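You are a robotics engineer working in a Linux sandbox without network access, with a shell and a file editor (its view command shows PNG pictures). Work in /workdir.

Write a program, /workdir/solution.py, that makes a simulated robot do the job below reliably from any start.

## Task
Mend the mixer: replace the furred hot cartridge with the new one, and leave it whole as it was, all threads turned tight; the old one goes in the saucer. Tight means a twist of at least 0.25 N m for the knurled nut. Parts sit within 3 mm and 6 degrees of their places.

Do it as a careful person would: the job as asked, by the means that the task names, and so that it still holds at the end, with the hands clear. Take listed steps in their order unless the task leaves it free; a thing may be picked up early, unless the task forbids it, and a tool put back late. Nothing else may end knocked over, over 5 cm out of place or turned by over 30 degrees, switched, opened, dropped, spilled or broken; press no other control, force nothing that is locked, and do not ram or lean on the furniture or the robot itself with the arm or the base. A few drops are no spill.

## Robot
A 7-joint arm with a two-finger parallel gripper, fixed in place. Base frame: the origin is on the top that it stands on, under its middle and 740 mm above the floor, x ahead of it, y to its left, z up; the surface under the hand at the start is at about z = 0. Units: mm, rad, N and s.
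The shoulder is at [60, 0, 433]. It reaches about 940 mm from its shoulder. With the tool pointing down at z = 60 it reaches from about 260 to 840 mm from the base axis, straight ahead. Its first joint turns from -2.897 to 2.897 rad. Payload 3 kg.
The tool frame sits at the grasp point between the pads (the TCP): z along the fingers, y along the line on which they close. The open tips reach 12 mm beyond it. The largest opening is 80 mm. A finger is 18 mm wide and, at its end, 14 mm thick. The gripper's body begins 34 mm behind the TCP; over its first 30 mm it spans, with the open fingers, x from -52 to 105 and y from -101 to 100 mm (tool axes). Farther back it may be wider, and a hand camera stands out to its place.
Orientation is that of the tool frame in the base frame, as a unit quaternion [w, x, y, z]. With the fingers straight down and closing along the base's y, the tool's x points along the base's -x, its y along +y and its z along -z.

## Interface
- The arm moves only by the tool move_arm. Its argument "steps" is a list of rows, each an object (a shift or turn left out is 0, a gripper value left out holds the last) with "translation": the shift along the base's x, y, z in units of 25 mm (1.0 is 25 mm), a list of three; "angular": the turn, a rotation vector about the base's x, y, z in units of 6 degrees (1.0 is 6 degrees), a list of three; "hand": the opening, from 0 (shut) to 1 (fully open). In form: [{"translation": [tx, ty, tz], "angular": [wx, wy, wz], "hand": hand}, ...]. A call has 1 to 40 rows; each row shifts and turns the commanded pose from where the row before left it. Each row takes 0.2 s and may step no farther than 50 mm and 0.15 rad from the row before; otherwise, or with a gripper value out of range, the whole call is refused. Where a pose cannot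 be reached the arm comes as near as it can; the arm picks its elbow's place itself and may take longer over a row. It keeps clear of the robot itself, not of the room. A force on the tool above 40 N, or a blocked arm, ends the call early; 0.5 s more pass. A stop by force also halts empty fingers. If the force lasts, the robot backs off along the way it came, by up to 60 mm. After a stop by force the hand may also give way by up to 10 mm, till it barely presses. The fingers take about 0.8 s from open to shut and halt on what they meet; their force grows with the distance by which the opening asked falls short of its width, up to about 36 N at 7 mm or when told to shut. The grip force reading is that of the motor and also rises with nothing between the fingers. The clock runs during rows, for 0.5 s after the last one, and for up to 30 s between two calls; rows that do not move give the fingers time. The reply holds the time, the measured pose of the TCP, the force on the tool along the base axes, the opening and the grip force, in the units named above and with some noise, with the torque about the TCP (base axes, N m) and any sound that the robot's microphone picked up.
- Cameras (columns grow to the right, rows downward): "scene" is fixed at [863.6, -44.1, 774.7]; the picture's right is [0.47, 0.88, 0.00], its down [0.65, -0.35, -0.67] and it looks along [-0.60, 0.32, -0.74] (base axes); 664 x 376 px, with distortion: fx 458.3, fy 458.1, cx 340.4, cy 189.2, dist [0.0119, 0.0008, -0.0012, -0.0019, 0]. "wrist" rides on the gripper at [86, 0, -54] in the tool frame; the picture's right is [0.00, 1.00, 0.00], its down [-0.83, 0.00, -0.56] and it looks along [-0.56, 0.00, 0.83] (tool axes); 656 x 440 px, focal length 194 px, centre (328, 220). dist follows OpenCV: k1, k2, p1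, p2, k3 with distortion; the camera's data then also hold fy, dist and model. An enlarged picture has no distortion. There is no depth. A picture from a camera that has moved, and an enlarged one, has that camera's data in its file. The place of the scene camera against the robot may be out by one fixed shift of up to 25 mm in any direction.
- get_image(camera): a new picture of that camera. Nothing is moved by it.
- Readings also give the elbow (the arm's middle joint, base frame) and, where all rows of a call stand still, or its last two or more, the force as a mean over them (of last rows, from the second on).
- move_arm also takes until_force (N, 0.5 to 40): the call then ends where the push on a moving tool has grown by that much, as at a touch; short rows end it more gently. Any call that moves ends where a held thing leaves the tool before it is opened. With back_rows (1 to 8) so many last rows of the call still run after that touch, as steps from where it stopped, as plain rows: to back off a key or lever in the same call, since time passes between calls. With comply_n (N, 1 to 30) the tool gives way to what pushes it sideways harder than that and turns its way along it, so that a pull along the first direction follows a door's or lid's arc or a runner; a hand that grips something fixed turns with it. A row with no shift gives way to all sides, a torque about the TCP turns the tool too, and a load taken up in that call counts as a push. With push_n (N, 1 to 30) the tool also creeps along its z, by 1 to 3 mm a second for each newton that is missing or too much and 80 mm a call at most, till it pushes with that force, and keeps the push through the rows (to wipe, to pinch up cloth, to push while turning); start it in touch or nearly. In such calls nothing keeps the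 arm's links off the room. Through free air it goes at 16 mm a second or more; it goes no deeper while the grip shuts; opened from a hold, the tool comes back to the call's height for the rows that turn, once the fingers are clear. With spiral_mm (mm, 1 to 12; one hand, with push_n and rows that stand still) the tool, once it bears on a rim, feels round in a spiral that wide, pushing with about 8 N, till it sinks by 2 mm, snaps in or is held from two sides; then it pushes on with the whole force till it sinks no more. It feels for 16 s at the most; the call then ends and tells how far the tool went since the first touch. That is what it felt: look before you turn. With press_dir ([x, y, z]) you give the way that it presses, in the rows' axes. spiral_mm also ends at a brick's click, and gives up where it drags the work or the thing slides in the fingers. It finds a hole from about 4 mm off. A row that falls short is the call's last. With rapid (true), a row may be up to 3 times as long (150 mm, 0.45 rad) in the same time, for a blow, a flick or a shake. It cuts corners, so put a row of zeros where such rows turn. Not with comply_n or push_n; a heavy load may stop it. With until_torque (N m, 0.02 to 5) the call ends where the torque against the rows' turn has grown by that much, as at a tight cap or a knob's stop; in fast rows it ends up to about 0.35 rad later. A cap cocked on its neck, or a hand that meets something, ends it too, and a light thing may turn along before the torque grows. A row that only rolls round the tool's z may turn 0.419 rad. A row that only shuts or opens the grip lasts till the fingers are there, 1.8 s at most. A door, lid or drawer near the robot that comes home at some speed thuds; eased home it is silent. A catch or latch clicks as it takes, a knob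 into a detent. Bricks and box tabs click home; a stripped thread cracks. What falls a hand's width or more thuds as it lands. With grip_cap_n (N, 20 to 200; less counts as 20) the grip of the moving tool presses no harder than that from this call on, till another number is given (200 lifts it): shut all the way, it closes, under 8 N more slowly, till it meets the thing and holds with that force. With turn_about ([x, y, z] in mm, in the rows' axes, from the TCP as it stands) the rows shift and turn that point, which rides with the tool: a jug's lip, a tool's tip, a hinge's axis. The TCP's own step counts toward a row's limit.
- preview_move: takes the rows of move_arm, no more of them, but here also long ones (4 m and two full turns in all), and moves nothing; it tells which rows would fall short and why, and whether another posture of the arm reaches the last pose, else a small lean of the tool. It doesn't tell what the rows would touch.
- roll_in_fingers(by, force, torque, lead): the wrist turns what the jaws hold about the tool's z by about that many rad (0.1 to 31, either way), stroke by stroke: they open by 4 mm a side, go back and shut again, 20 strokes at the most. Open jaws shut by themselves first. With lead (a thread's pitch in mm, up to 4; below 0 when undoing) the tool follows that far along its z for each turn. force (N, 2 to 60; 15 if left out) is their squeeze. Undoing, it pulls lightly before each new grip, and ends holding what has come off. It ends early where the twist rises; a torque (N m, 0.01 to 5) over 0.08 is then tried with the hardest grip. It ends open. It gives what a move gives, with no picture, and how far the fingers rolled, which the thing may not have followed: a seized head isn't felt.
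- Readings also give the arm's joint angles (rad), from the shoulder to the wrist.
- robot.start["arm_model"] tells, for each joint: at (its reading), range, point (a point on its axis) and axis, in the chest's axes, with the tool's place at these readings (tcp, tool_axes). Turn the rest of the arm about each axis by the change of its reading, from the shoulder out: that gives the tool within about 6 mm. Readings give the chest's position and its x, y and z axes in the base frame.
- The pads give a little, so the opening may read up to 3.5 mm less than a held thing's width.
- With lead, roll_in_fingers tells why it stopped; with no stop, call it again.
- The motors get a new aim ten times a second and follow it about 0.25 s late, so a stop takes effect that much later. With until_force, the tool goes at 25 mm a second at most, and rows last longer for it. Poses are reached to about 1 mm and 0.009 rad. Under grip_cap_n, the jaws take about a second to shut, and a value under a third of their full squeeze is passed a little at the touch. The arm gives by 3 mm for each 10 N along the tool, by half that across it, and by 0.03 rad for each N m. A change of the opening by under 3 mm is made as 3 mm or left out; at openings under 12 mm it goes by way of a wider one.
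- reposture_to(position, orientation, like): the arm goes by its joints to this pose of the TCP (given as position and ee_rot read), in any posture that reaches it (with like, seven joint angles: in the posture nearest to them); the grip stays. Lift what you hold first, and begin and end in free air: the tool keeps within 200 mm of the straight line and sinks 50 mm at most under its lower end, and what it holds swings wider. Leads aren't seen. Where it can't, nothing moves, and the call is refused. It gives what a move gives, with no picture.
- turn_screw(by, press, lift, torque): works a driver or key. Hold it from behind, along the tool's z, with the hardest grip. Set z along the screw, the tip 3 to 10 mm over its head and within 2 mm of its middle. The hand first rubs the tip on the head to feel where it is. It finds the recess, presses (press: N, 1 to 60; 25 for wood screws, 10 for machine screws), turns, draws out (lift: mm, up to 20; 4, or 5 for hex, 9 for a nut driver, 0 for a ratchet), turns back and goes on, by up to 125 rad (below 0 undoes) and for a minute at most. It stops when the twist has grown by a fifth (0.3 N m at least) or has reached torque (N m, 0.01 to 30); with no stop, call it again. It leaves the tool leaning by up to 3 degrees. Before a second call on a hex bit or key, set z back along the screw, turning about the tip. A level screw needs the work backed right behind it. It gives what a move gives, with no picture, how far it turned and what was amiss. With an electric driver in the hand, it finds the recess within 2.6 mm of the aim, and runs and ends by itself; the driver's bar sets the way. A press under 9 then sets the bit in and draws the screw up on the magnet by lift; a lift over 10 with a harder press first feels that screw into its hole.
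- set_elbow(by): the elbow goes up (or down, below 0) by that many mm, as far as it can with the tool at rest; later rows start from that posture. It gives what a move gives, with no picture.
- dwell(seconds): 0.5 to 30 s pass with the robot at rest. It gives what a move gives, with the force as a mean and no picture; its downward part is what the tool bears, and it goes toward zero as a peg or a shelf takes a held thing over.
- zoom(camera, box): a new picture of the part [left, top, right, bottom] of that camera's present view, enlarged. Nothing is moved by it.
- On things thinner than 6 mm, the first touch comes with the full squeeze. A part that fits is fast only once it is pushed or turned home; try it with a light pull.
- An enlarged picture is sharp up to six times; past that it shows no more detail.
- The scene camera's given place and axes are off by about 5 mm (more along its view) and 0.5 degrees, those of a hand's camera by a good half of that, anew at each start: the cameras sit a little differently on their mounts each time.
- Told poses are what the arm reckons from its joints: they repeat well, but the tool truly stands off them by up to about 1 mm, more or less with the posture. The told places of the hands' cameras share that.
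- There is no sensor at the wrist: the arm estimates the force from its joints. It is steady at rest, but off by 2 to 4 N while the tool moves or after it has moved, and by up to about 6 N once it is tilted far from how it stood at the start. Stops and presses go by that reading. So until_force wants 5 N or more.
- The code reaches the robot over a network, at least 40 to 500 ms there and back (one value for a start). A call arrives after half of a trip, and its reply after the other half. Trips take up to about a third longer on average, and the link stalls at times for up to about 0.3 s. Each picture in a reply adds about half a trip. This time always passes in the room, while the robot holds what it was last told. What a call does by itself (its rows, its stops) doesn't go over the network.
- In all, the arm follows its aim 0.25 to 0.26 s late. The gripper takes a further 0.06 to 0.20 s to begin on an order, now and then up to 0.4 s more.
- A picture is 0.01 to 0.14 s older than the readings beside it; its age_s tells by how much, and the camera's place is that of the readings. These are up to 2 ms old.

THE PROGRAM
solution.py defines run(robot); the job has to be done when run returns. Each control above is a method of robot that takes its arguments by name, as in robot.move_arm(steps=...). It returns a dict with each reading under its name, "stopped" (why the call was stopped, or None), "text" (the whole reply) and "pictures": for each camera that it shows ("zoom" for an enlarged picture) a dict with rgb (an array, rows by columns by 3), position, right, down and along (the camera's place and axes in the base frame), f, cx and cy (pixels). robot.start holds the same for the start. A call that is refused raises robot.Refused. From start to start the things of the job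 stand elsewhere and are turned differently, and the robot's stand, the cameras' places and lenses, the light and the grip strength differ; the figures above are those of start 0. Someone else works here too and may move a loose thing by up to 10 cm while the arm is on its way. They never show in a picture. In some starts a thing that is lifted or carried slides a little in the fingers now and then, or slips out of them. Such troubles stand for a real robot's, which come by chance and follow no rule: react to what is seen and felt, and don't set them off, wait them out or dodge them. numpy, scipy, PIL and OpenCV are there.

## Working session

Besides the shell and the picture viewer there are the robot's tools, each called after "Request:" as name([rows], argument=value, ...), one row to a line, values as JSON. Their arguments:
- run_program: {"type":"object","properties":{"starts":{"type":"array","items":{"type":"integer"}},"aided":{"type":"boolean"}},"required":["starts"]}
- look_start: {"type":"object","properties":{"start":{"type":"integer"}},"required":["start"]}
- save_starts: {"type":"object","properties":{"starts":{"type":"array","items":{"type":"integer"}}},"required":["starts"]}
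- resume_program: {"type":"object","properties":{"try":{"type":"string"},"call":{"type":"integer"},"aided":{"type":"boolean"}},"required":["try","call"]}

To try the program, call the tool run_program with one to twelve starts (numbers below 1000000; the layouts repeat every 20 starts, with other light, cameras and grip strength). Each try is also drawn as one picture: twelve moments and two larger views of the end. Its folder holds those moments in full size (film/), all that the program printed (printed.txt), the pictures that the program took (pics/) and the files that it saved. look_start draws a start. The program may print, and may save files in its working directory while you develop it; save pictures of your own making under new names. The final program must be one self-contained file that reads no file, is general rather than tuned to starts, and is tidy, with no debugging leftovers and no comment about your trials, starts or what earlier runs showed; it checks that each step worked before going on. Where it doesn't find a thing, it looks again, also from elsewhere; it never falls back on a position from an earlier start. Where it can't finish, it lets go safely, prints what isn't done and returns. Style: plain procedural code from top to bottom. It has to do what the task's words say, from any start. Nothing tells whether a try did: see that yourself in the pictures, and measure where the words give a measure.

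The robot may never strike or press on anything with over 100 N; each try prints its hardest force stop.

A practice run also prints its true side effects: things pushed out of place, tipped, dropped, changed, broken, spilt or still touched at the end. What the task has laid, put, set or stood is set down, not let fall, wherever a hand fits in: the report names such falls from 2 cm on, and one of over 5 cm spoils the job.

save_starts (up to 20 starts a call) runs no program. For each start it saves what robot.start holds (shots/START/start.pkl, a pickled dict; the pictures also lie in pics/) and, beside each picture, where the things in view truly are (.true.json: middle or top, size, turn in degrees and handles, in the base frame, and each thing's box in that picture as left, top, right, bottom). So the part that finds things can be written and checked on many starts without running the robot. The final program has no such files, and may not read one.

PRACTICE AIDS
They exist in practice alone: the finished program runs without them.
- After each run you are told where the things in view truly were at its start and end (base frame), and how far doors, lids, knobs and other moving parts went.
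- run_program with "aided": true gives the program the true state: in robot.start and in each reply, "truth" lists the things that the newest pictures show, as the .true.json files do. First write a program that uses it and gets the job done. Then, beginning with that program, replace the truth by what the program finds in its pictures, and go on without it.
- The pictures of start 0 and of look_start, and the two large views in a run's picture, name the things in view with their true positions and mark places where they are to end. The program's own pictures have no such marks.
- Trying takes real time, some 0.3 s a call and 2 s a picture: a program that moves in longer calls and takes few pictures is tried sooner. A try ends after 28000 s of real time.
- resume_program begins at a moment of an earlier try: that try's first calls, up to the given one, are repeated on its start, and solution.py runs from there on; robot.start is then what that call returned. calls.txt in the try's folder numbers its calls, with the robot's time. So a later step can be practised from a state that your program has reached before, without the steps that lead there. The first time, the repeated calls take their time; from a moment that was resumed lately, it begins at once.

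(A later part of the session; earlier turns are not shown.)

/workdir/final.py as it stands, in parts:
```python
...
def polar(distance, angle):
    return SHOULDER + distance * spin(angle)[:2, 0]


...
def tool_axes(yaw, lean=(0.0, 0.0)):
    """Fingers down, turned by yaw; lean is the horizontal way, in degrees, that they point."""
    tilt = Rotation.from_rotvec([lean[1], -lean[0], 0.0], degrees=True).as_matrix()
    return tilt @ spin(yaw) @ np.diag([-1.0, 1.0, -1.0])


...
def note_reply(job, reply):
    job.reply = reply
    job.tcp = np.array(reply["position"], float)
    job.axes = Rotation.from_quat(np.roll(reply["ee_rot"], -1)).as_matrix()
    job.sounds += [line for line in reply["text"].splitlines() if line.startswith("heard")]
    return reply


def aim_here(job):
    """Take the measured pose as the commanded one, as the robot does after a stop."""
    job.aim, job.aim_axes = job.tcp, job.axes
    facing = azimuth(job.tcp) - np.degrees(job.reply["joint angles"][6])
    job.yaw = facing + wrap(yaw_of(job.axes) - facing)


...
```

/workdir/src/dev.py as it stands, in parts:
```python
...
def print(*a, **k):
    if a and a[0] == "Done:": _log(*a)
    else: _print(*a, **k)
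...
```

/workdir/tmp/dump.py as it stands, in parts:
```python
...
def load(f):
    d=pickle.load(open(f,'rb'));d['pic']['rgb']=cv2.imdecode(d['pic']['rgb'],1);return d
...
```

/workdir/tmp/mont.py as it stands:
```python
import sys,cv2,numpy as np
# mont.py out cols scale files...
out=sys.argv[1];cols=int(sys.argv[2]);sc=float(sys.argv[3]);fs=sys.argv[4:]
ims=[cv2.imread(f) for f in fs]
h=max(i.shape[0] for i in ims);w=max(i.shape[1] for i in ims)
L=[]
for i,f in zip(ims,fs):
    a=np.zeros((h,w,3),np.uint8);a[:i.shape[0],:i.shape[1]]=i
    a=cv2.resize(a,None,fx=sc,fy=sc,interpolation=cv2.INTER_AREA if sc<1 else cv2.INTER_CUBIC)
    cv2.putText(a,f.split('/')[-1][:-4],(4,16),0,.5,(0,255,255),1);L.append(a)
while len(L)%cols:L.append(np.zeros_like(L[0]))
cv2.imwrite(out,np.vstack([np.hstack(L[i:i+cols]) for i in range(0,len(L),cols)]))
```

```bash
cd /workdir; cat src/e_steps.py src/dev.py
```

```text
# ---------------------------------------------------------------- handling the parts

def go_over_valve(job, height, opening=None, part=None, roll=0):
    """Bring the tool over the hot valve as it stands now; False if the part left the fingers on the way."""
    for _ in range(4):
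        stopped = travel(job, [*job.hot, height], job.mixer_yaw + roll, opening, part)
        if part and not holds(job, part):
            return False
        if not track_mixer(job):
            find_mixer(job, azimuth(job.hot), part)
        elif not stopped and np.linalg.norm(job.hot - job.aim[:2]) < 5:
            move(job, [*job.hot, height], job.mixer_yaw + roll)
            return not part or holds(job, part)
    raise Trouble("the way to the hot valve is blocked")


def held_depth(job, part):
    """How far the held part's foot is below the TCP: it may have slid in the fingers."""
    axes = job.axes @ np.diag([-1.0, 1.0, -1.0])
    view = look_at(job, job.tcp - (part.grip - part.height / 2) * axes[:, 2], 45)
    depths = part.grip + np.arange(-4, 16, 0.25)
    edges = outline(part, axes, unit(view.eye - job.tcp + (part.grip - part.height / 2) * axes[:, 2]))
    scores = np.max([edge_scores(view, edges, job.tcp - np.outer(depths, axes[:, 2]) + shift @ axes.T, 0.4)
                     for shift in square(0.8, 0.4)], axis=0)
    return depths[np.argmax(scores)] if scores.max() > 0.25 else part.grip


def is_on_valve(job, part):
    """Whether the part is on the hot valve, seen from above it with the fingers open."""
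    go_over_valve(job, 170, 80)
    view = look_at(job, np.array([*job.hot, part.seat + part.height / 2]), 45)
    feet = [np.array([*job.hot, part.seat + rise]) for rise in (0, 2.5, 5)]
    return best_match(view, part, feet, [spin(job.mixer_yaw)] * 3, 2) is not None


def unscrew(job):
    """Turn the gripped nut stroke by stroke till a light pull lifts it."""
    low, high = roll_range(job)
    height, turned = job.aim[2], 0
    while turned < 1900:
        stroke = job.mixer_yaw + high - job.yaw
        height, turned = height + NUT_PITCH * stroke / 360, turned + stroke
        move(job, [*job.hot, height], job.mixer_yaw + high, rest=2)
        if job.undone + turned > 900:
            force, before = job.reply["wrist_force"][2], job.tcp[2]
            move(job, [*job.hot, height + 3.5], rest=3)
            if job.tcp[2] - before > 2 and job.reply["wrist_force"][2] - force > -5:
                job.undone += turned
                return
            move(job, [*job.hot, height])
        regrip_nut(job, height, low)
    raise Trouble("the knurled nut does not come free")


def regrip_nut(job, height, roll):
    set_opening(job, NUT.width + 11)
    move(job, [*job.hot, height], job.mixer_yaw + roll)
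    set_opening(job, 0)
    if not holds(job, NUT):
        raise Trouble("the knurled nut is not between the fingers")


def tighten(job):
    """Run the nut down its thread and twist it tight."""
    low, high = roll_range(job)
    height, turned = NUT.seat + NUT.grip + 4, 0
    regrip_nut(job, height, high)
    while turned < 2200:
        height = max(height - NUT_PITCH * (high - low) / 360, NUT.seat + NUT.grip - 0.5)
        stopped = move(job, [*job.hot, height], job.mixer_yaw + low, until_torque=0.35, rest=2)
        turned += job.mixer_yaw + high - job.yaw
        regrip_nut(job, height, high)
        if (stopped and turned > job.undone - 250) or turned > job.undone + 150:
            twist = 0.38 if turned < job.undone + 400 else 0.3
            reply = note_reply(job, job.robot.roll_in_fingers(by=0.9, force=40, torque=twist, lead=NUT_PITCH))
            aim_here(job)
            if "torque asked" in reply["text"]:
                return
            regrip_nut(job, height, high)
    raise Trouble("the knurled nut does not get tight")


def take_off(job, part, top):
    """Lift a part off the hot valve, whose top is then at the given height; False if it slips out."""
    for _ in range(3):
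        go_over_valve(job, job.stack_top + 30, part.width + 20)
        stopped = move(job, [*job.hot, part.seat + part.grip], step=10, until_force=10)
        set_opening(job, 0)
        if not stopped and holds(job, part):
            break
        set_opening(job, part.width + 20)
    else:
        raise Trouble(f"the {part.name} cannot be gripped")
    job.held = part
    if part is NUT:
        unscrew(job)
    stopped = move(job, [*job.hot, job.aim[2] + 6], step=2) or move(job, [*job.hot, top + 16 + part.grip], step=12)
    if stopped and holds(job, part):
        raise Trouble(f"the {part.name} is stuck")
    job.stack_top = top
    return holds(job, part)


def free_spot(job, part, refused):
    """A place of bare wood near the mixer with room for the hand, and the yaw to use there."""
    spots = np.array([*job.hot, 0.0]) + square(450, 15)
    reaches = np.linalg.norm(spots[:, :2] - SHOULDER, axis=1)
    wood = map_value(job.bench, spots[:, :2])
    space = np.min([beside for beside, _ in solids(job, spots, part)], axis=0)
    usable = (reaches > 350) & (reaches < 680) & (wood > 45) & (space > 60)
    for other in refused:
        usable &= np.linalg.norm(spots[:, :2] - other[:2], axis=1) > 70
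    best = (-np.inf, None)
    for spot, edge, room in zip(spots[usable], wood[usable], space[usable]):
        gap = clearance(job, wrist_points(spot + part.grip * UP)).min()
        score = min(edge, 100) + min(room, 90) + 1.5 * min(gap, 70) - 0.25 * np.linalg.norm(spot[:2] - job.hot) + 0.3 * min(reach(spot), 420)
        if gap > 15 and score > best[0]:
            best = (score, spot)
    if best[1] is None:
        raise Trouble(f"there is no room for the {part.name}")
    return best[1], best_yaw(job, best[1] + part.grip * UP, part.width + 22, azimuth(best[1]))[0]


def lower_onto(job, part, end, lean=(0.0, 0.0)):
    """Lower the held part till it rests with the TCP at about this end, and let go; False if it does not."""
    for _ in range(2):
        move(job, end - 6 * UP, lean=lean, step=3, until_force=6)
        if not holds(job, part):
            return False
        if job.tcp[2] < end[2] + 5:
            set_opening(job, part.width + 18)
            job.held = None
            return True
    move(job, job.aim + 20 * UP, lean=lean)
    return False


def park(job, part):
    """Stand the held part on the bench; False if it slips out."""
    refused = []
    while len(refused) < 4:
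        spot, yaw = free_spot(job, part, refused)
        stopped = travel(job, spot + (part.grip + 25) * UP, yaw, part=part)
        if holds(job, part) and not stopped and lower_onto(job, part, spot + held_depth(job, part) * UP):
            job.places[part.name] = placed(part, [*job.tcp[:2], 0], spin(yaw))
            move(job, spot + (part.grip + 40) * UP)
            return True
        if not holds(job, part):
            return False
        refused.append(spot)
    raise Trouble(f"the {part.name} cannot be set down")


def pick(job, part):
    """Grip a loose part from above, wherever it stands now."""
    opening = min(part.width + 22, 80)
    for _ in range(6):
        place = job.places[part.name]
        grip = place.foot + part.grip * UP
        yaw, _ = best_yaw(job, grip, opening, yaw_of(place.axes), 90 if part is HEAD else 5, skip=part)
        stopped = travel(job, grip + 38 * UP, yaw, opening)
        seen = turned_match(look_at(job, middle_of(place), 50), part, place.foot, 14)
        if not seen:
            search(job, part, place.foot)
            continue
        if part is HEAD:
            yaw += wrap(yaw_of(seen.axes) - yaw, 90)
        job.places[part.name] = placed(part, seen.foot, spin(yaw))
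        if stopped or np.linalg.norm(seen.foot - place.foot) > 6:
            continue
        grip = seen.foot + part.grip * UP
        move(job, grip + 38 * UP, yaw)
        if not move(job, grip, step=10, until_force=10):
            set_opening(job, 0)
            if holds(job, part):
                del job.places[part.name]
                job.held = part
                return
            set_opening(job, opening)
        move(job, grip + 38 * UP)
    raise Trouble(f"the {part.name} cannot be picked up")


def find_fallen(job, part):
    """After a slip: True if the part is on the hot valve, else find it on the bench."""
    job.held, fell = None, job.tcp
    job.stack_top = max(job.stack_top, part.seat + part.height)
    note_reply(job, job.robot.dwell(seconds=2))
    if np.linalg.norm(fell[:2] - job.hot) < 30 and is_on_valve(job, part):
        return True
    search(job, part, fell)
    return False


def lay_in_saucer(job):
    """Stand the held old cartridge in the saucer, leaning the hand where that is far; False if it slips out."""
    for _ in range(5):
        saucer = job.places[SAUCER.name].foot
        outward = np.array([*unit(saucer[:2] - SHOULDER), 0.0])
        spot = saucer - outward * np.clip(reach(saucer) - 750, 0, 24)
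        angle = np.clip((reach(spot) - 760) / 4.4, 0, 25)
        lean = outward[:2] * angle
        rest = spot + (SAUCER_FLOOR + OLD.radius * np.sin(np.radians(angle))) * UP
        down = tool_axes(0, lean)[:, 2]
        yaw, _ = best_yaw(job, rest - OLD.grip * down, 27, azimuth(spot), lean=lean, skip=SAUCER)
        above = np.array([*polar(min(reach(spot), 740), azimuth(spot)), 140])
        stopped = travel(job, above, yaw, part=OLD) or move(job, rest - OLD.grip * down + 40 * UP, lean=lean, until_force=10)
        if not holds(job, OLD):
            return False
        depth = held_depth(job, OLD)
        seen = best_match(look(job), SAUCER, [saucer], [np.eye(3)], 24)
        if not seen:
            move(job, above)
            seen = find_saucer(job, saucer)
        job.places[SAUCER.name] = seen
        if not stopped and np.linalg.norm(seen.foot - saucer) < 8 and lower_onto(job, OLD, rest - depth * down, lean):
            move(job, job.aim - 40 * down, lean=lean)
            move(job, above)
            job.places[OLD.name] = placed(OLD, spot + SAUCER_FLOOR * UP, np.eye(3))
            return True
        if not holds(job, OLD):
            return False
        move(job, above)
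    raise Trouble("the old cartridge cannot be put in the saucer")


def find_saucer(job, near):
    for turn in (0, -20, 20):
        facing = azimuth(near) + turn
        travel(job, [*polar(np.clip(reach(near) - 80, 350, 700), facing), 300], facing, part=job.held)
        seen = spot_saucer(look(job))
        if seen:
            return seen
    raise Trouble("the saucer is not to be seen")


def put_on(job, part, entry):
    """Lower the held part onto the hot valve, whose top is at entry, till it is home; False if it slips out."""
    home = part.seat + (5 if part is NUT else 0)
    roll = roll_range(job)[1] if part is NUT else 0
    for _ in range(3):
        if not go_over_valve(job, entry + 16 + part.grip, part=part, roll=roll):
            return False
        depth = held_depth(job, part)
        move(job, [*job.hot, entry + 4 + depth])
        move(job, [*job.hot, home + depth - 7], step=3, until_force=16 if part is BUTTON else 12)
        if holds(job, part) and job.tcp[2] - depth > home + 3:
            follow(job, [], rest=10, push_n=8, spiral_mm=3)
            move(job, [*job.aim[:2], home + depth - 7], step=3, until_force=14)
        if not holds(job, part):
            return False
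        if job.tcp[2] - depth < home + 3:
            return True
        move(job, [*job.aim[:2], entry + 16 + depth], step=8)
    raise Trouble(f"the {part.name} does not go home")


def press_button_home(job):
    """The button's catch snaps as it takes and pops as it lets go."""
    for force in (18, 26):
        catches = [sound for sound in job.sounds if "snap" in sound or "pop" in sound]
        if catches and catches[-1].rfind("snap") > catches[-1].rfind("pop"):
            return
        go_over_valve(job, 165, 0)
        set_opening(job, 0)
        move(job, [*job.hot, 138], step=3, until_force=force)
        move(job, [*job.hot, 165])


def remove(job, part, top):
    """Take a part off the hot valve: the old cartridge goes in the saucer, any other on the bench."""
    put_away = lay_in_saucer if part is OLD else lambda job: park(job, part)
    on_valve = True
    for _ in range(5):
        if not on_valve:
            pick(job, part)
        if (not on_valve or take_off(job, part, top)) and put_away(job):
            return
        on_valve = find_fallen(job, part)
        if not on_valve:
            job.stack_top = top
            if part is not OLD:
                return
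    raise Trouble(f"the {part.name} keeps slipping out")


def refit(job, part):
    """Fetch a part and fit it on the hot valve."""
    entry = job.stack_top
    for _ in range(5):
        pick(job, part)
        if put_on(job, part, entry):
            if part is NUT:
                tighten(job)
            set_opening(job, part.width + 18)
            job.held, job.stack_top = None, max(STEM_TOP, part.seat + part.height)
            move(job, [*job.hot, 170])
            if is_on_valve(job, part):
                return
            search(job, part, job.tcp)
        elif find_fallen(job, part):
            if take_off(job, part, entry) and park(job, part):
                continue
            find_fallen(job, part)
        job.stack_top = entry
    raise Trouble(f"the {part.name} cannot be fitted")


def leave(job):
    """Set down whatever is still held and take the hand away."""
    if job.held and holds(job, job.held):
        if np.linalg.norm(job.tcp[:2] - job.hot) < 10 and job.tcp[2] - job.held.grip < STEM_TOP:
            set_opening(job, job.held.width + 18)
        else:
            move(job, [*job.aim[:2], job.held.grip - 6], step=5, until_force=6)
            set_opening(job, job.held.width + 18)
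    if job.hot is not None and np.linalg.norm(job.tcp[:2] - job.hot) < 10:
        move(job, job.aim, max(job.yaw, job.mixer_yaw))
    move(job, [*job.aim[:2], max(job.aim[2], 300)], until_force=15)


def run(robot):
    job = SimpleNamespace(robot=robot, sounds=[], mount=np.zeros(6), hot=None, label=np.array(MARKS[0][1], float),
                          room=None, places={}, held=None, stack_top=136, undone=0)
    note_reply(job, robot.start)
    aim_here(job)
    job.lens = prepared(robot.start["pictures"]["wrist"], job.mount)
    job.lens.eye, job.lens.axes = job.axes.T @ (job.lens.eye - job.tcp), job.axes.T @ job.lens.axes
    steps = [("find the things", survey, ()),
             ("locate the hot valve", calibrate, ()),
             ("take off the index button", remove, (BUTTON, 124)),
             ("take off the cross head", remove, (HEAD, STEM_TOP)),
             ("take off the shroud", remove, (SHROUD, STEM_TOP)),
             ("unscrew the knurled nut", remove, (NUT, STEM_TOP)),
             ("put the old cartridge in the saucer", remove, (OLD, SOCKET_TOP)),
             ("fit the new cartridge", refit, (NEW,)),
             ("screw the knurled nut tight", refit, (NUT,)),
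             ("fit the shroud", refit, (SHROUD,)),
             ("fit the cross head", refit, (HEAD,)),
             ("fit the index button", refit, (BUTTON,)),
             ("press the index button home", press_button_home, ())]
    try:
        while steps:
            _, action, arguments = steps[0]
            action(job, *arguments)
            print("Done:", steps.pop(0)[0])
    except (Trouble, robot.Refused) as trouble:
        print(f"Stopped: {trouble}. Not done: {'; '.join(step[0] for step in steps)}.")
    leave(job)


# ======== dev only
import pickle, sys
_T = {"index button": "hot index button", "cross head": "cross head", "shroud": "chrome shroud", "knurled nut": "knurled nut",
      "old cartridge": "furred hot cartridge", "new cartridge": "new cartridge", "saucer": "saucer"}
_S = SimpleNamespace(n=0, truth=None, job=None, log=open("log.txt", "w"))
np.set_printoptions(suppress=True, linewidth=200)
def _log(*a):
    j = _S.job
    print(f"{j.reply['time_s']:.0f}" if j else "", *a, file=_S.log, flush=True)
def _true(part):
    f = [t for t in _S.truth or [] if t["name"] == _T[part.name]]
    j = _S.job
    if j.hot is not None:
        f = [t for t in f if np.linalg.norm(np.subtract(t["centre"][:2], on_mixer(j, [150, 0, 0])[:2])) > 20 or t["centre"][2] < 60]
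    return f[0] if f else None
class _Rec:
    def __init__(s, r): s.r, s.start, s.Refused = r, r.start, r.Refused
    def __getattr__(s, name):
        def call(**k):
            r = getattr(s.r, name)(**k); _S.n += 1
            _S.truth = r.get("truth", _S.truth)
            who = [f.f_code.co_name for f in (sys._getframe(i) for i in range(1, 7)) ]
            who = [w for w in who if w not in ("look", "look_at", "follow", "move", "wrapped", "call", "go_round", "travel")][0]
            j = _S.job
            if r.get("pictures"):
                pic = dict(list(r["pictures"].values())[0]); pic["rgb"] = cv2.imencode(".jpg", pic["rgb"], [1, 97, cv2.IMWRITE_JPEG_SAMPLING_FACTOR, cv2.IMWRITE_JPEG_SAMPLING_FACTOR_444])[1]
                pickle.dump(dict(tag=who, pic=pic, tcp=j.tcp, axes=j.axes, mount=j.mount, truth=r.get("truth"), hot=j.hot, yaw=getattr(j, "mixer_yaw", None), label=j.label), open(f"d{_S.n:03d}_{who}.pkl", "wb"))
            elif name == "preview_move":
                if "would fall short" in r: print(f"    #{_S.n} preview {str(r['would fall short'])[:150]}", file=_S.log, flush=True)
            else:
                ex = [l[:70] for l in r["text"].split("\n") if l.startswith(("heard", "stopped", "fingers rolled")) or "out of reach" in l]
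                print(f"    #{_S.n} {r['time_s']:.0f} {who} {name[:4]} p{r['position']} o{r['opening']} F{r['wrist_force']} Tz{r['ft_torque'][2]} q{np.round(r['joint angles'], 1).tolist()} {ex or ''}", file=_S.log, flush=True)
            return r
        return call
def _wrap(name, after):
    f = globals()[name]
    def wrapped(*a, **k):
        if a and hasattr(a[0], "robot"): _S.job = a[0]
        r = f(*a, **k); after(r, *a, **k); return r
    globals()[name] = wrapped
def _mix(job):
    m = [t for t in _S.truth or [] if t["name"] == "spare mixer tap"]
    if not m: return f"hot {np.round(job.hot, 1)} yaw {job.mixer_yaw:.1f}"
    c = [t["centre"][:2] for t in _S.truth if "centre" in t and np.linalg.norm(job.hot - t["centre"][:2]) < 8 and t["centre"][2] < 100]
    return f"hot err {np.round(job.hot - (np.mean(c, 0) if c else m[0]['centre'][:2] + spin(m[0]['yaw'])[:2, :2] @ [-75, -23.7]), 1)} yaw {job.mixer_yaw:.1f}/{m[0]['yaw']}"
def _pl(part, p):
    t = _true(part)
    return f"{part.name} " + (f"{np.round(p.foot, 1)} yaw {yaw_of(p.axes):.0f} up {p.axes[2, 2]:.1f}" if p else "None") + (f" true {t['centre']} yaw {t['yaw']} tilt {t['tilt']}" if t else "")
def _depth(r, job, part):
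    t = _true(part)
    _log("depth", part.name, r - part.grip, f"true {np.round(job.axes.T @ (np.array(t['centre']) - job.tcp) - [0, 0, part.grip - part.height / 2], 1)} tilt {t['tilt']}" if t else "")
_last = {}
_wrap("note_reply", lambda r, *a: None)
_wrap("match", lambda r, v, part, *a: _last.setdefault("m", []).append((round(float(r[1]), 2), round(float(r[2]), 2))))
_wrap("match_label", lambda r, *a: _last.update(l=round(float(r[2]), 2)))
def _bm(r, v, part, *a):
    m = _last.pop("m"); _log("  match", _pl(part, r), max(m, key=lambda x: x[0] + .4 * x[1]))
_wrap("best_match", _bm)
_wrap("track_mixer", lambda r, job, *a: _log("track", r, _last["l"], _mix(job)))
_wrap("fit_mount", lambda r, job, *a: _log("mount", np.round(job.mount, 2), "label", np.round(job.label, 1), _mix(job)))
_wrap("held_depth", _depth)
def _sv(r, job):
    _log("survey", [_pl(p.part, p) for p in job.places.values()]); np.savez_compressed("maps.npz", bench=job.bench.astype(np.int16), room=job.room.astype(np.int16))
_wrap("survey", _sv)
_wrap("free_spot", lambda r, job, part, *a: _log("spot", part.name, np.round(r[0]), round(r[1])))
_wrap("search", lambda r, job, part, *a: (_log("SEARCH", _pl(part, job.places[part.name])), print("SEARCH", _pl(part, job.places[part.name]))))
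_wrap("unwind", lambda r, job: _log("UNWIND"))
_wrap("unscrew", lambda r, job: _log("undone", job.undone))
_ff = find_fallen
def find_fallen(job, part):
    _log("SLIP", part.name, np.round(job.tcp)); print("SLIP", part.name, np.round(job.tcp), "call", _S.n)
    return _ff(job, part)
_print, _run = print, run
def print(*a, **k):
    if a and a[0] == "Done:": _log(*a)
    else: _print(*a, **k)
def run(robot):
    _run(_Rec(robot))
```

```bash
cd /workdir; cat tmp/lg.sh; cat tmp/v.py; cat tmp/dump.py; cut -c1-260 runs/022_start24/log.txt | head -70
```

```text
#!/bin/sh
# lg.sh run : compact log
grep -v "^    #" /workdir/runs/$1/log.txt | grep -v "match index.*123\. \]" | sed -E 's/ +/ /g; s/\. / /g; s/index |cross |knurled | cartridge//g' | cut -c1-${2:-130}
import sys,glob,pickle,time
sys.path.insert(0,'/workdir/tmp');from dump import load
exec(open('/workdir/final.py').read())
np.set_printoptions(suppress=True,linewidth=170)
def draw(view,pts,name,col=(0,255,0),im=None):
    im=view.told['rgb'][...,::-1].copy() if im is None else im
    for u in project(view,pts):cv2.circle(im,tuple(((u-.5)*16).astype(int)),20,col,-1,cv2.LINE_AA,4)
    cv2.imwrite(f'/workdir/tmp/d/{name}.png',im);return im
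def tr(d,n):return [t for t in d['truth'] if t['name']==n]
def mixer(d):
    m=tr(d,'spare mixer tap')[0];return SimpleNamespace(mixer_yaw=m['yaw'],hot=np.array(m['centre'][:2])+spin(m['yaw'])[:2,:2]@[-75,-23.7])
import sys,pickle,cv2,glob,os,numpy as np
# dump.py run pattern... -> tmp/d/<run>_<name>.png
os.makedirs('tmp/d',exist_ok=True)
def load(f):
    d=pickle.load(open(f,'rb'));d['pic']['rgb']=cv2.imdecode(d['pic']['rgb'],1);return d
if __name__=='__main__':
    for f in sys.argv[1:]:
        d=load(f);o='tmp/d/'+f.split('/')[-2][:3]+'_'+os.path.basename(f)[:-4]+'.png'
        cv2.imwrite(o,d['pic']['rgb'][...,::-1]);print(o)
    #1 1 survey move p[-188.0, 365.1, 400.2] o80.1 F[-0.8, 0.4, -0.2] Tz-0.1 q[0.9, -0.7, 1.1, 2.4, 0.7, 1.2, 1.6] 
    #2 preview row 15, 16, 17 (row 15: the arm would meet the robot's body; short by 5.0 mm and 0.052 rad; another posture of the arm reaches the last pose)
    #3 preview row 15, 16, 17 (row 15: the arm would meet the robot's body; short by 4.0 mm and 0.052 rad; another posture of the arm reaches the last pose)
    #4 preview row 15, 16, 17 (row 15: the arm would meet the robot's body; short by 8.0 mm and 0.052 rad; another posture of the arm reaches the last pose)
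    #5 preview row 29, 30, 31, 32 (row 29: the arm would meet the robot's body; short by 5.0 mm and 0.0 rad; another posture of the arm reaches the last pose)
    #6 preview row 29, 31, 32 (row 29: the arm would meet the robot's body; short by 2.0 mm and 0.052 rad; another posture of the arm reaches the last pose)
    #7 preview row 29, 31, 32 (row 29: the arm would meet the robot's body; short by 4.0 mm and 0.0 rad; another posture of the arm reaches the last pose)
    #8 preview row 31, 32 (row 31: the arm would meet the robot's body; short by 70.0 mm and 0.122 rad; another posture of the arm reaches the last pose)
    #9 preview row 29, 30, 31, 32 (row 29: the arm would meet the robot's body; short by 6.0 mm and 0.0 rad; another posture of the arm reaches the last pose)
    #10 preview row 29, 30, 31, 32 (row 29: the arm would meet the robot's body; short by 3.0 mm and 0.052 rad; another posture of the arm reaches the last pose)
    #11 7 overview move p[-50.6, 360.5, 399.7] o80.1 F[-2.8, -1.3, -1.1] Tz-0.02 q[0.5, -1.3, 1.1, 2.5, 1.0, 1.6, -0.6] ['out of reach, approached as far as the arm can: row 15 (row 15: the ar']
    #13 preview row 2, 3, 4, 5, 6, 7, 8, 9 (row 2: the arm would meet the robot's body; short by 29.0 mm and 0.017 rad; another posture of the arm reaches the last po
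    #14 preview row 2, 3, 4, 5, 6, 7, 8, 9 (row 2: the arm would meet the robot's body; short by 29.0 mm and 0.052 rad; another posture of the arm reaches the last po
    #15 preview row 2, 3, 4, 5, 6, 7, 8, 9 (row 2: the arm would meet the robot's body; short by 29.0 mm and 0.0 rad; another posture of the arm reaches the last pose
    #16 preview row 2, 3, 4, 5, 6, 7, 8, 9, 10, 11, 12, 13, 14, 15, 16 (row 2: the arm would meet the robot's body; short by 11.0 mm and 0.0 rad; another posture of t
    #17 preview row 2, 3, 4, 5, 6, 7, 8, 9, 10, 11, 12, 13, 14, 15, 16 (row 2: the arm would meet the robot's body; short by 11.0 mm and 0.017 rad; another posture of
    #18 preview row 2, 3, 4, 5, 6, 7, 8, 9, 10, 11, 12, 13, 14, 15, 16 (row 2: the arm would meet the robot's body; short by 11.0 mm and 0.0 rad; another posture of t
    #19 preview row 2, 3, 4, 5, 6, 7, 8, 9, 10, 11, 12, 13, 14, 15, 16 (row 2: the arm would meet the robot's body; short by 30.0 mm and 0.017 rad; another posture of
    #20 preview row 2, 3, 4, 5, 6, 7, 8, 9, 10, 11, 12, 13, 14, 15, 16 (row 2: the arm would meet the robot's body; short by 30.0 mm and 0.035 rad; another posture of
    #21 preview row 2, 3, 4, 5, 6, 7, 8, 9, 10, 11, 12, 13, 14, 15, 16 (row 2: the arm would meet the robot's body; short by 30.0 mm and 0.0 rad; another posture of t
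    #22 10 find_mixer move p[-49.7, 361.8, 399.5] o80.1 F[-1.6, -0.3, -1.9] Tz0.02 q[0.5, -1.3, 1.1, 2.5, 1.0, 1.6, -0.6] ['out of reach, approached as far as the arm can: row 2 (row 2: the arm ']
10 track True 0.53 hot err [-1.1  4.9] yaw 80.3/81.0
    #24 preview row 2, 3, 4, 5, 6, 7, 8, 9, 10, 11, 12, 13, 14, 15, 16 (row 2: the arm would meet the robot's body; short by 28.0 mm and 0.052 rad; another posture of
    #25 preview row 2, 3, 4, 5, 6, 7, 8, 9, 10, 11, 12, 13, 14, 15, 16 (row 2: the arm would meet the robot's body; short by 28.0 mm and 0.122 rad; another posture of
    #26 preview row 2, 3, 4, 5, 6, 7, 8, 9, 10, 11, 12, 13, 14, 15, 16 (row 2: the arm would meet the robot's body; short by 28.0 mm and 0.0 rad; another posture of t
    #27 preview row 2, 3, 4, 5, 6, 7, 8, 9, 10, 11, 12, 13, 14, 15, 16, 17, 18, 19, 20, 21, 22, 23, 24, 25, 26, 27, 28 (row 2: the arm would meet the robot's body; sh
    #28 preview row 2, 3, 4, 5, 6, 7, 8, 9, 10, 11, 12, 13, 14, 15, 16, 17, 18, 19, 20, 21, 22, 23, 24, 25, 26, 27, 28 (row 2: the arm would meet the robot's body; sh
    #29 preview row 2, 3, 4, 5, 6, 7, 8, 9, 10, 11, 12, 13, 14, 15, 16, 17, 18, 19, 20, 21, 22, 23, 24, 25, 26, 27, 28 (row 2: the arm would meet the robot's body; sh
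    #30 preview row 2, 3, 4, 5, 6, 7, 8, 9, 10, 11, 12, 13, 14, 15, 16, 17, 18, 19, 20, 21, 22, 23, 24, 25, 26, 27, 28 (row 2: the arm would meet the robot's body; sh
    #31 preview row 2, 3, 4, 5, 6, 7, 8, 9, 10, 11, 12, 13, 14, 15, 16, 17, 18, 19, 20, 21, 22, 23, 24, 25, 26, 27, 28 (row 2: the arm would meet the robot's body; sh
    #32 preview row 2, 3, 4, 5, 6, 7, 8, 9, 10, 11, 12, 13, 14, 15, 16, 17, 18, 19, 20, 21, 22, 23, 24, 25, 26, 27, 28 (row 2: the arm would meet the robot's body; sh
    #33 13 overview move p[-48.1, 361.9, 399.4] o80.1 F[-1.7, -0.3, -2.3] Tz-0.05 q[0.5, -1.3, 1.1, 2.5, 1.0, 1.6, -0.6] ['out of reach, approached as far as the arm can: row 2 (row 2: the arm ']
13   match saucer None (0.52, 0.32)
    #35 preview row 2, 3, 4, 5, 6, 7 (row 2: the arm would meet the robot's body; short by 28.0 mm and 0.035 rad; another posture of the arm reaches the last pose)
    #36 preview row 2, 3, 4, 5, 6, 7 (row 2: the arm would meet the robot's body; short by 28.0 mm and 0.07 rad; another posture of the arm reaches the last pose)
    #37 preview row 2, 3, 4, 5, 6, 7 (row 2: the arm would meet the robot's body; short by 28.0 mm and 0.0 rad; another posture of the arm reaches the last pose)
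    #38 preview row 2, 3, 4, 5, 6, 7, 8, 9, 10, 11 (row 2: the arm would meet the robot's body; short by 21.0 mm and 0.017 rad; another posture of the arm reaches the
    #39 preview row 2, 3, 4, 5, 6, 7, 8, 9, 10, 11 (row 2: the arm would meet the robot's body; short by 21.0 mm and 0.035 rad; another posture of the arm reaches the
    #40 preview row 2, 3, 4, 5, 6, 7, 8, 9, 10, 11 (row 2: the arm would meet the robot's body; short by 21.0 mm and 0.0 rad; another posture of the arm reaches the l
    #41 preview row 2, 3, 4, 5, 6, 7, 8, 9, 10, 11 (row 2: the arm would meet the robot's body; short by 21.0 mm and 0.017 rad; another posture of the arm reaches the
    #42 preview row 2, 3, 4, 5, 6, 7, 8, 9, 10, 11 (row 2: the arm would meet the robot's body; short by 21.0 mm and 0.035 rad; another posture of the arm reaches the
    #43 preview row 2, 3, 4, 5, 6, 7, 8, 9, 10, 11 (row 2: the arm would meet the robot's body; short by 21.0 mm and 0.0 rad; another posture of the arm reaches the l
    #44 16 overview move p[-48.1, 361.9, 399.4] o80.1 F[-1.8, -0.4, -2.4] Tz-0.07 q[0.5, -1.3, 1.1, 2.5, 1.0, 1.6, -0.6] ['out of reach, approached as far as the arm can: row 2 (row 2: the arm ']
16   match saucer None (0.52, 0.32)
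    #46 preview row 3, 4 (row 3: the arm would meet the robot's body; short by 81.0 mm and 0.14 rad; another posture of the arm reaches the last pose)
    #47 preview row 3, 4 (row 3: the arm would meet the robot's body; short by 78.0 mm and 0.105 rad; another posture of the arm reaches the last pose)
    #48 preview row 2, 3, 4 (row 2: the arm would meet the robot's body; short by 4.0 mm and 0.07 rad; another posture of the arm reaches the last pose)
    #49 preview row 4, 5, 6 (row 4: the arm would meet the robot's body; short by 5.0 mm and 0.052 rad; another posture of the arm reaches the last pose)
    #50 preview row 4, 5, 6 (row 4: the arm would meet the robot's body; short by 6.0 mm and 0.087 rad; another posture of the arm reaches the last pose)
    #51 preview row 5, 6 (row 5: the arm would meet the robot's body; short by 81.0 mm and 0.0 rad; another posture of the arm reaches the last pose)
    #52 preview row 4, 5, 6 (row 4: the arm would meet the robot's body; short by 3.0 mm and 0.087 rad; another posture of the arm reaches the last pose)
    #53 preview row 3, 4, 5, 6 (row 3: the arm would meet the robot's body; short by 3.0 mm and 0.087 rad; another posture of the arm reaches the last pose)
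    #54 preview row 3, 4, 5, 6 (row 3: the arm would meet the robot's body; short by 4.0 mm and 0.0 rad; another posture of the arm reaches the last pose)
    #55 19 overview move p[-44.2, 360.0, 400.4] o80.1 F[-2.5, 0.8, -0.2] Tz-0.03 q[0.5, -1.4, 1.1, 2.5, 1.1, 1.7, -0.7] ['out of reach, approached as far as the arm can: row 3 (row 3: the arm ']
19   match saucer [269.2 799.9   0. ] yaw -0 up 1.0 (0.49, 0.45)
19 survey ['new cartridge [-86.8 341.1   4. ] yaw 113 up 1.0 true [-85.0, 336.0, 34.0] yaw 39.0 tilt 0', 'saucer [269.2 799.9   0. ] yaw -0 up 1.0']
19 Done: find the things
    #57 preview row 2, 3, 4, 5, 6, 7, 8, 9, 10 (row 2: the arm would meet the robot's body; short by 114.0 mm and 0.017 rad; another posture of the arm reaches the la
    #58 preview row 2, 3, 4, 5, 6, 7, 8, 9, 10 (row 2: the arm would meet the robot's body; short by 114.0 mm and 0.052 rad; another posture of the arm reaches the la
    #59 preview row 2, 3, 4, 5, 6, 7, 8, 9, 10 (row 2: the arm would meet the robot's body; short by 114.0 mm and 0.0 rad; another posture of the arm reaches the last
    #60 preview row 3, 4, 5, 6, 7, 8, 9, 10, 11, 12, 13, 14, 15, 16 (row 3: the arm would meet the robot's body; short by 11.0 mm and 0.017 rad; another posture of th
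    #61 preview row 3, 4, 5, 6, 7, 8, 9, 10, 11, 12, 13, 14, 15, 16 (row 3: the arm would meet the robot's body; short by 11.0 mm and 0.035 rad; another posture of th
    #62 preview row 3, 4, 5, 6, 7, 8, 9, 10, 11, 12, 13, 14, 15, 16 (row 3: the arm would meet the robot's body; short by 11.0 mm and 0.0 rad; another posture of the 
    #63 preview row 2, 3, 4, 5, 6, 7, 8, 9, 10, 11, 12, 13, 14, 15, 16 (row 2: the arm would meet the robot's body; short by 81.0 mm and 0.0 rad; another posture of t
    #64 preview row 2, 3, 4, 5, 6, 7, 8, 9, 10, 11, 12, 13, 14, 15, 16 (row 2: the arm would meet the robot's body; short by 81.0 mm and 0.035 rad; another posture of
    #65 preview row 2, 3, 4, 5, 6, 7, 8, 9, 10, 11, 12, 13, 14, 15, 16 (row 2: the arm would meet the robot's body; short by 81.0 mm and 0.0 rad; another posture of t
    #66 22 go_over_valve move p[-41.1, 365.5, 359.1] o80.1 F[-1.3, 0.6, 0.5] Tz0.02 q[0.4, -1.5, 1.2, 2.6, 1.2, 1.7, -0.8] ['out of reach, approached as far as the arm can: row 3 (row 3: the arm ']
22 track True 0.51 hot err [-0.9  4.6] yaw 80.3/81.0
    #68 preview row 2, 3, 4, 5, 6, 7, 8, 9 (row 2: the arm would meet the robot's body; short by 107.0 mm and 0.052 rad; another posture of the arm reaches the last p
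    #69 preview row 2, 3, 4, 5, 6, 7, 8, 9 (row 2: the arm would meet the robot's body; short by 107.0 mm and 0.07 rad; another posture of the arm reaches the last po
```

```bash
cd /workdir; ls runs/022_start24 | head -30; grep -v "^    #" runs/022_start29/log.txt | cut -c1-220 | tail -30
```

```text
calls.txt
d012_overview.pkl
d023_track_mixer.pkl
d034_overview.pkl
d045_overview.pkl
d056_overview.pkl
d067_track_mixer.pkl
d078_track_mixer.pkl
d099_track_mixer.pkl
d120_track_mixer.pkl
film
film.png
log.txt
maps.npz
pics
printed.txt
solution.py
127 spot shroud [692. 136.   0.] 12
133 depth shroud 0.5 true [ 0.7 -0.3 -0. ] tilt 0
140 Done: take off the shroud
146 track True 0.7 hot err [ 1.1 -0.6] yaw -38.1/-38.0
290 undone 1120.0
293 spot knurled nut [692.  16.   0.] 36
300 depth knurled nut -0.25 true [ 1.1 -0.5 -0.5] tilt 0
306 Done: unscrew the knurled nut
313 track True 0.71 hot err [ 1.2 -0.5] yaw -37.8/-38.0
330 depth old cartridge -0.25 true [ 1.1  0.7 -0.2] tilt 0
330   match saucer [707.9 292.6   0. ] yaw -0 up 1.0 true [708.0, 293.0, 12.0] yaw -17.0 tilt 0 (0.61, 0.88)
338 Done: put the old cartridge in the saucer
346   match new cartridge None true [144.0, 251.0, 34.0] yaw 5.0 tilt 0 (0.09, 0.0)
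351   match new cartridge [144.3 252.8   0. ] yaw 71 up 1.0 true [144.0, 251.0, 34.0] yaw 5.0 tilt 0 (0.75, 1.0)
351 SEARCH new cartridge [144.3 252.8   0. ] yaw 71 up 1.0 true [144.0, 251.0, 34.0] yaw 5.0 tilt 0
355   match new cartridge None true [144.0, 251.0, 34.0] yaw 5.0 tilt 0 (0.07, 0.0)
360   match new cartridge [144.4 252.4   0. ] yaw 71 up 1.0 true [144.0, 251.0, 34.0] yaw 5.0 tilt 0 (0.76, 0.92)
360 SEARCH new cartridge [144.4 252.4   0. ] yaw 71 up 1.0 true [144.0, 251.0, 34.0] yaw 5.0 tilt 0
364   match new cartridge None true [144.0, 251.0, 34.0] yaw 5.0 tilt 0 (0.07, 0.0)
369   match new cartridge [144.4 252.7   0. ] yaw 71 up 1.0 true [144.0, 251.0, 34.0] yaw 5.0 tilt 0 (0.75, 0.98)
369 SEARCH new cartridge [144.4 252.7   0. ] yaw 71 up 1.0 true [144.0, 251.0, 34.0] yaw 5.0 tilt 0
373   match new cartridge None true [144.0, 251.0, 34.0] yaw 5.0 tilt 0 (0.07, 0.0)
378   match new cartridge [144.4 252.7   0. ] yaw 71 up 1.0 true [144.0, 251.0, 34.0] yaw 5.0 tilt 0 (0.75, 0.94)
378 SEARCH new cartridge [144.4 252.7   0. ] yaw 71 up 1.0 true [144.0, 251.0, 34.0] yaw 5.0 tilt 0
383   match new cartridge None true [144.0, 251.0, 34.0] yaw 5.0 tilt 0 (0.07, 0.0)
388   match new cartridge [144.4 252.6   0. ] yaw 71 up 1.0 true [144.0, 251.0, 34.0] yaw 5.0 tilt 0 (0.76, 0.93)
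388 SEARCH new cartridge [144.4 252.6   0. ] yaw 71 up 1.0 true [144.0, 251.0, 34.0] yaw 5.0 tilt 0
393   match new cartridge None true [144.0, 251.0, 34.0] yaw 5.0 tilt 0 (0.07, 0.0)
398   match new cartridge [144.4 252.6   0. ] yaw 71 up 1.0 true [144.0, 251.0, 34.0] yaw 5.0 tilt 0 (0.76, 0.98)
398 SEARCH new cartridge [144.4 252.6   0. ] yaw 71 up 1.0 true [144.0, 251.0, 34.0] yaw 5.0 tilt 0
```

```bash
cd /workdir; python3 tmp/dump.py runs/022_start29/d*_pick.pkl | tail -3; ls runs/022_start29/ | grep -E "pick|search" | head; python3 - <<'E'
import pickle,glob,numpy as np
for s in range(0,40):
    try: d=pickle.load(open(f'shots/{s}/start.pkl','rb'))
    except Exception as e: continue
    print(s,d['position'],np.round(d['joint angles'],2).tolist(),d['elbow'])
E
```

```text
tmp/d/022_d201_pick.png
tmp/d/022_d207_pick.png
tmp/d/022_d213_pick.png
d183_pick.pkl
d186_search.pkl
d189_pick.pkl
d192_search.pkl
d195_pick.pkl
d198_search.pkl
d201_pick.pkl
d204_search.pkl
d207_pick.pkl
d210_search.pkl
0 [438.9, 115.5, 381.8] [0.27, -0.4, 0.03, 2.62, 0.01, 0.92, 0.29] [13.0, -11.2, 756.1]
1 [465.4, 311.2, 320.7] [0.65, 0.04, 0.0, 2.33, 0.0, 0.77, 0.65] [136.0, 58.0, 744.9]
2 [420.5, 242.8, 391.7] [0.59, -0.29, 0.0, 2.5, 0.0, 0.94, 0.59] [50.1, -5.9, 759.1]
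3 [184.7, 448.6, 334.8] [1.25, -0.11, 0.05, 2.47, 0.01, 0.78, 1.29] [71.0, 46.9, 756.0]
4 [3.2, 558.9, 368.0] [1.73, 0.11, -0.06, 2.1, 0.01, 0.93, 1.67] [46.1, 116.1, 738.1]
5 [332.9, 367.2, 396.8] [0.89, -0.23, 0.04, 2.42, 0.01, 0.95, 0.92] [63.1, 8.9, 758.9]
6 [384.3, 295.5, 293.1] [0.69, -0.09, 0.05, 2.58, 0.01, 0.65, 0.73] [97.9, 36.0, 755.0]
7 [286.1, 456.5, 379.1] [1.07, -0.05, 0.04, 2.27, 0.0, 0.92, 1.11] [88.9, 59.0, 753.1]
8 [480.7, -66.3, 323.7] [0.1, -0.21, -0.26, 2.6, -0.08, 0.74, -0.1] [76.3, -19.9, 759.0]
9 [476.8, 11.7, 367.7] [0.02, -0.31, 0.01, 2.58, 0.0, 0.87, 0.02] [41.9, 0.9, 759.0]
10 [332.1, 442.6, 376.7] [1.0, -0.02, 0.02, 2.24, 0.0, 0.92, 1.02] [100.0, 65.0, 751.0]
11 [484.9, -9.0, 340.6] [-0.01, -0.24, -0.01, 2.59, -0.0, 0.79, -0.02] [66.2, -0.9, 759.8]
12 [149.6, 446.3, 296.6] [1.32, -0.06, 0.05, 2.53, 0.0, 0.67, 1.37] [72.0, 63.1, 752.9]
13 [-79.7, 478.8, 382.8] [0.79, -0.18, 1.04, 2.3, 0.19, 0.94, 1.72] [-1.1, 40.1, 751.0]
14 [392.4, -155.8, 382.3] [-0.43, -0.5, -0.01, 2.7, -0.01, 0.94, -0.43] [-13.0, 31.9, 750.0]
15 [302.5, 451.2, 328.4] [1.08, 0.03, 0.0, 2.31, -0.0, 0.79, 1.08] [104.0, 82.2, 746.0]
16 [470.3, 93.9, 293.4] [0.17, -0.14, 0.06, 2.64, 0.01, 0.65, 0.22] [95.0, 10.9, 758.0]
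17 [457.1, 302.7, 386.8] [0.59, -0.09, 0.06, 2.3, 0.01, 0.94, 0.65] [101.1, 32.9, 755.0]
18 [154.0, 396.4, 343.9] [1.31, -0.3, 0.03, 2.64, 0.01, 0.8, 1.33] [54.0, -12.0, 759.0]
19 [279.8, 443.9, 325.8] [1.1, -0.01, 0.02, 2.37, 0.0, 0.78, 1.11] [96.1, 71.9, 750.1]
```

View /workdir/runs/022_start24/film.png

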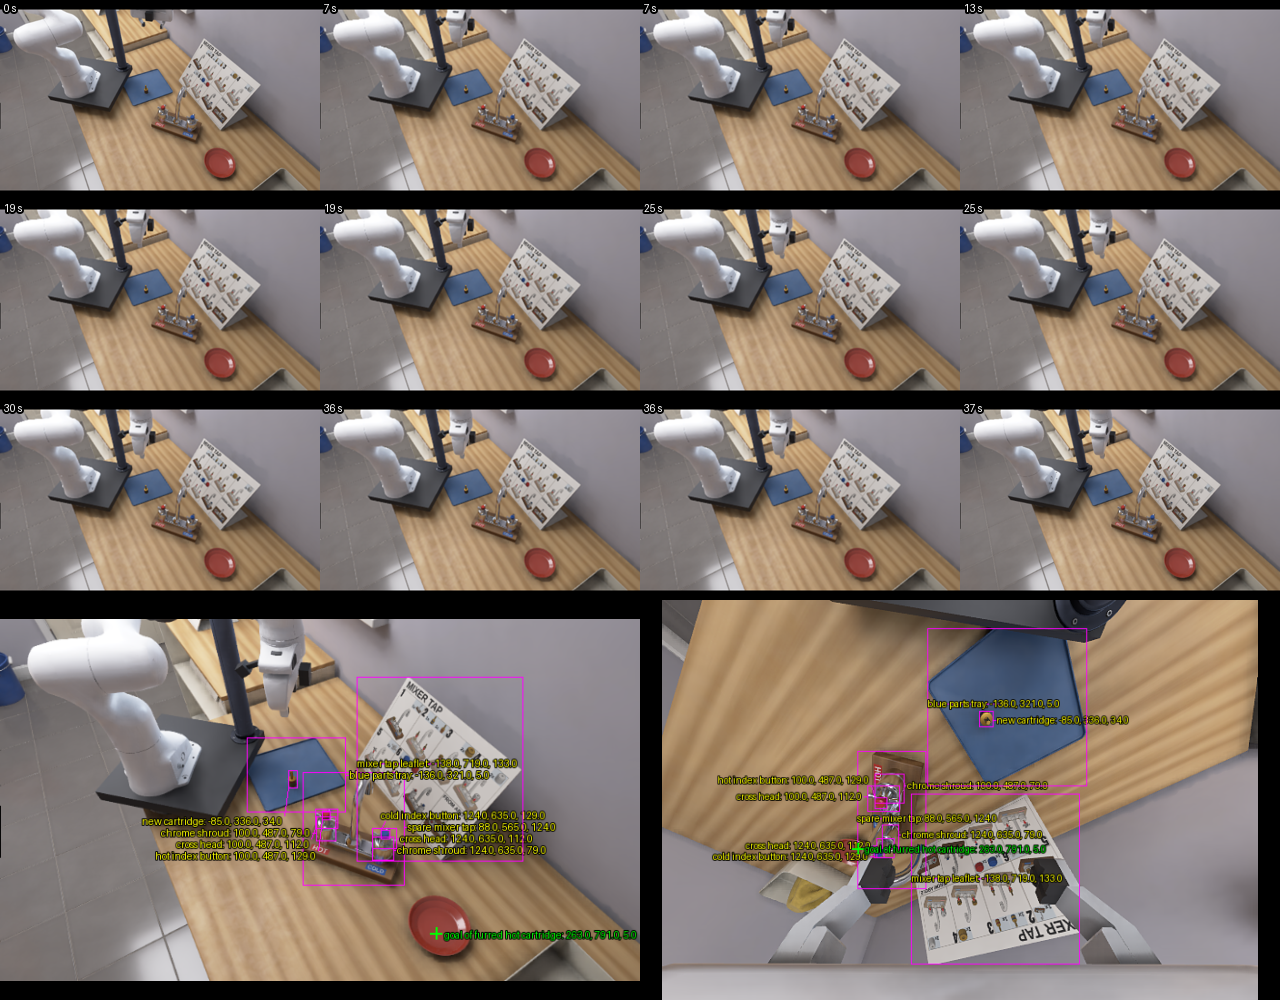

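```bash
cd /workdir; python3 tmp/dump.py runs/022_start29/d183_pick.pkl runs/022_start29/d186_search.pkl; python3 tmp/mont.py tmp/m.png 2 1.0 tmp/d/022_d183_pick.png tmp/d/022_d186_search.png; grep -A3 "#18[0-3] " runs/022_start29/log.txt | cut -c1-200 | head; cat build.sh; cat tmp/kin.py
cat > tmp/exp1.py <<'E'

def run(robot):
    job = SimpleNamespace(robot=robot, sounds=[], mount=np.zeros(6), hot=None, room=None, places={}, held=None)
    note_reply(job, robot.start); aim_here(job)
    def show(t): print(t, job.reply["position"], np.round(job.reply["joint angles"], 2).tolist(), job.reply["elbow"], job.reply["time_s"])
    show("start")
    for facing, r, z in ((80, 450, 440), (60, 450, 440), (90, 500, 500), (30, 500, 500)):
        q = np.roll(Rotation.from_matrix(tool_axes(facing)).as_quat(), 1)
        try:
            note_reply(job, robot.reposture_to(position=[*map(float, polar(r, facing)), z], orientation=q.tolist(), like=[float(np.radians(facing)), -0.2, 0.0, 2.3, 0.0, 1.0, 0.0]))
            show(("ok", facing, r, z)); print(job.reply["text"][-300:])
            break
        except robot.Refused as e:
            print("refused", facing, r, z, e)
E
cat final.py tmp/exp1.py > solution.py
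```

```text
tmp/d/022_d183_pick.png
tmp/d/022_d186_search.png
    #180 338 lay_in_saucer move p[712.2, 297.7, 140.2] o27.3 F[-0.2, 1.3, 0.6] Tz-0.09 q[0.5, 0.9, -0.1, 1.4, 0.2, 0.8, -0.1] 
338 Done: put the old cartridge in the saucer
    #182 346 pick move p[146.6, 252.8, 98.6] o31.1 F[-0.3, 0.0, 1.3] Tz-0.11 q[1.2, 0.4, 0.0, 3.0, 0.0, -0.2, -0.0] 
346   match new cartridge None true [144.0, 251.0, 34.0] yaw 5.0 tilt 0 (0.09, 0.0)
    #185 351 search move p[162.5, 303.0, 299.6] o79.4 F[-1.5, 0.7, 1.0] Tz-0.14 q[1.3, -0.5, -0.1, 2.9, -0.1, 0.7, 0.0] 
351   match new cartridge [144.3 252.8   0. ] yaw 71 up 1.0 true [144.0, 251.0, 34.0] yaw 5.0 tilt 0 (0.75, 1.0)
#!/bin/sh
cd /workdir; cat src/a_head.py src/b_motion.py src/c_vision.py src/d_survey.py src/e_steps.py > final.py
if [ "$1" = final ]; then cp final.py solution.py; else cat final.py src/dev.py > solution.py; fi
python -m py_compile solution.py && wc -l final.py
import pickle,numpy as np
from scipy.spatial.transform import Rotation as R
from scipy.optimize import least_squares
m=pickle.load(open('/workdir/shots/0/start.pkl','rb'))['arm_model']
C=np.array([0,0,433.])
def fk(q):
    Rm=np.eye(3);t=np.zeros(3);pts=[];ax=[]
    for i in range(7):
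        p=Rm@np.array(m['point'][i])+t;a=Rm@np.array(m['axis'][i]);a/=np.linalg.norm(a)
        pts.append(p+C);ax.append(a)
        Q=R.from_rotvec(a*(q[i]-m['at'][i])).as_matrix();Rm=Q@Rm;t=Q@(t-p)+p
    return Rm@np.array(m['tcp'])+t+C,Rm@np.array(m['tool_axes']).T,np.array(pts),np.array(ax)
if __name__=='__main__':
  for z in (15,35,60,90,115,140,175,225,300,400,480):
    o=[]
    for r in range(200,340,2):
        f=lambda x:np.r_[fk([0,x[0],0,x[1],0,x[2],0])[0][[0,2]]-[60+r,z],100*fk([0,x[0],0,x[1],0,x[2],0])[1][0,2]]
        s=least_squares(f,[0,2.6,.9],bounds=([-1.72,.11,-.575],[1.72,3.036,3.12]))
        if s.cost<.01:print(z,'rmin',r,np.round(s.x,2),np.round(fk([0,s.x[0],0,s.x[1],0,s.x[2],0])[2][[3,5]]).tolist());break
```

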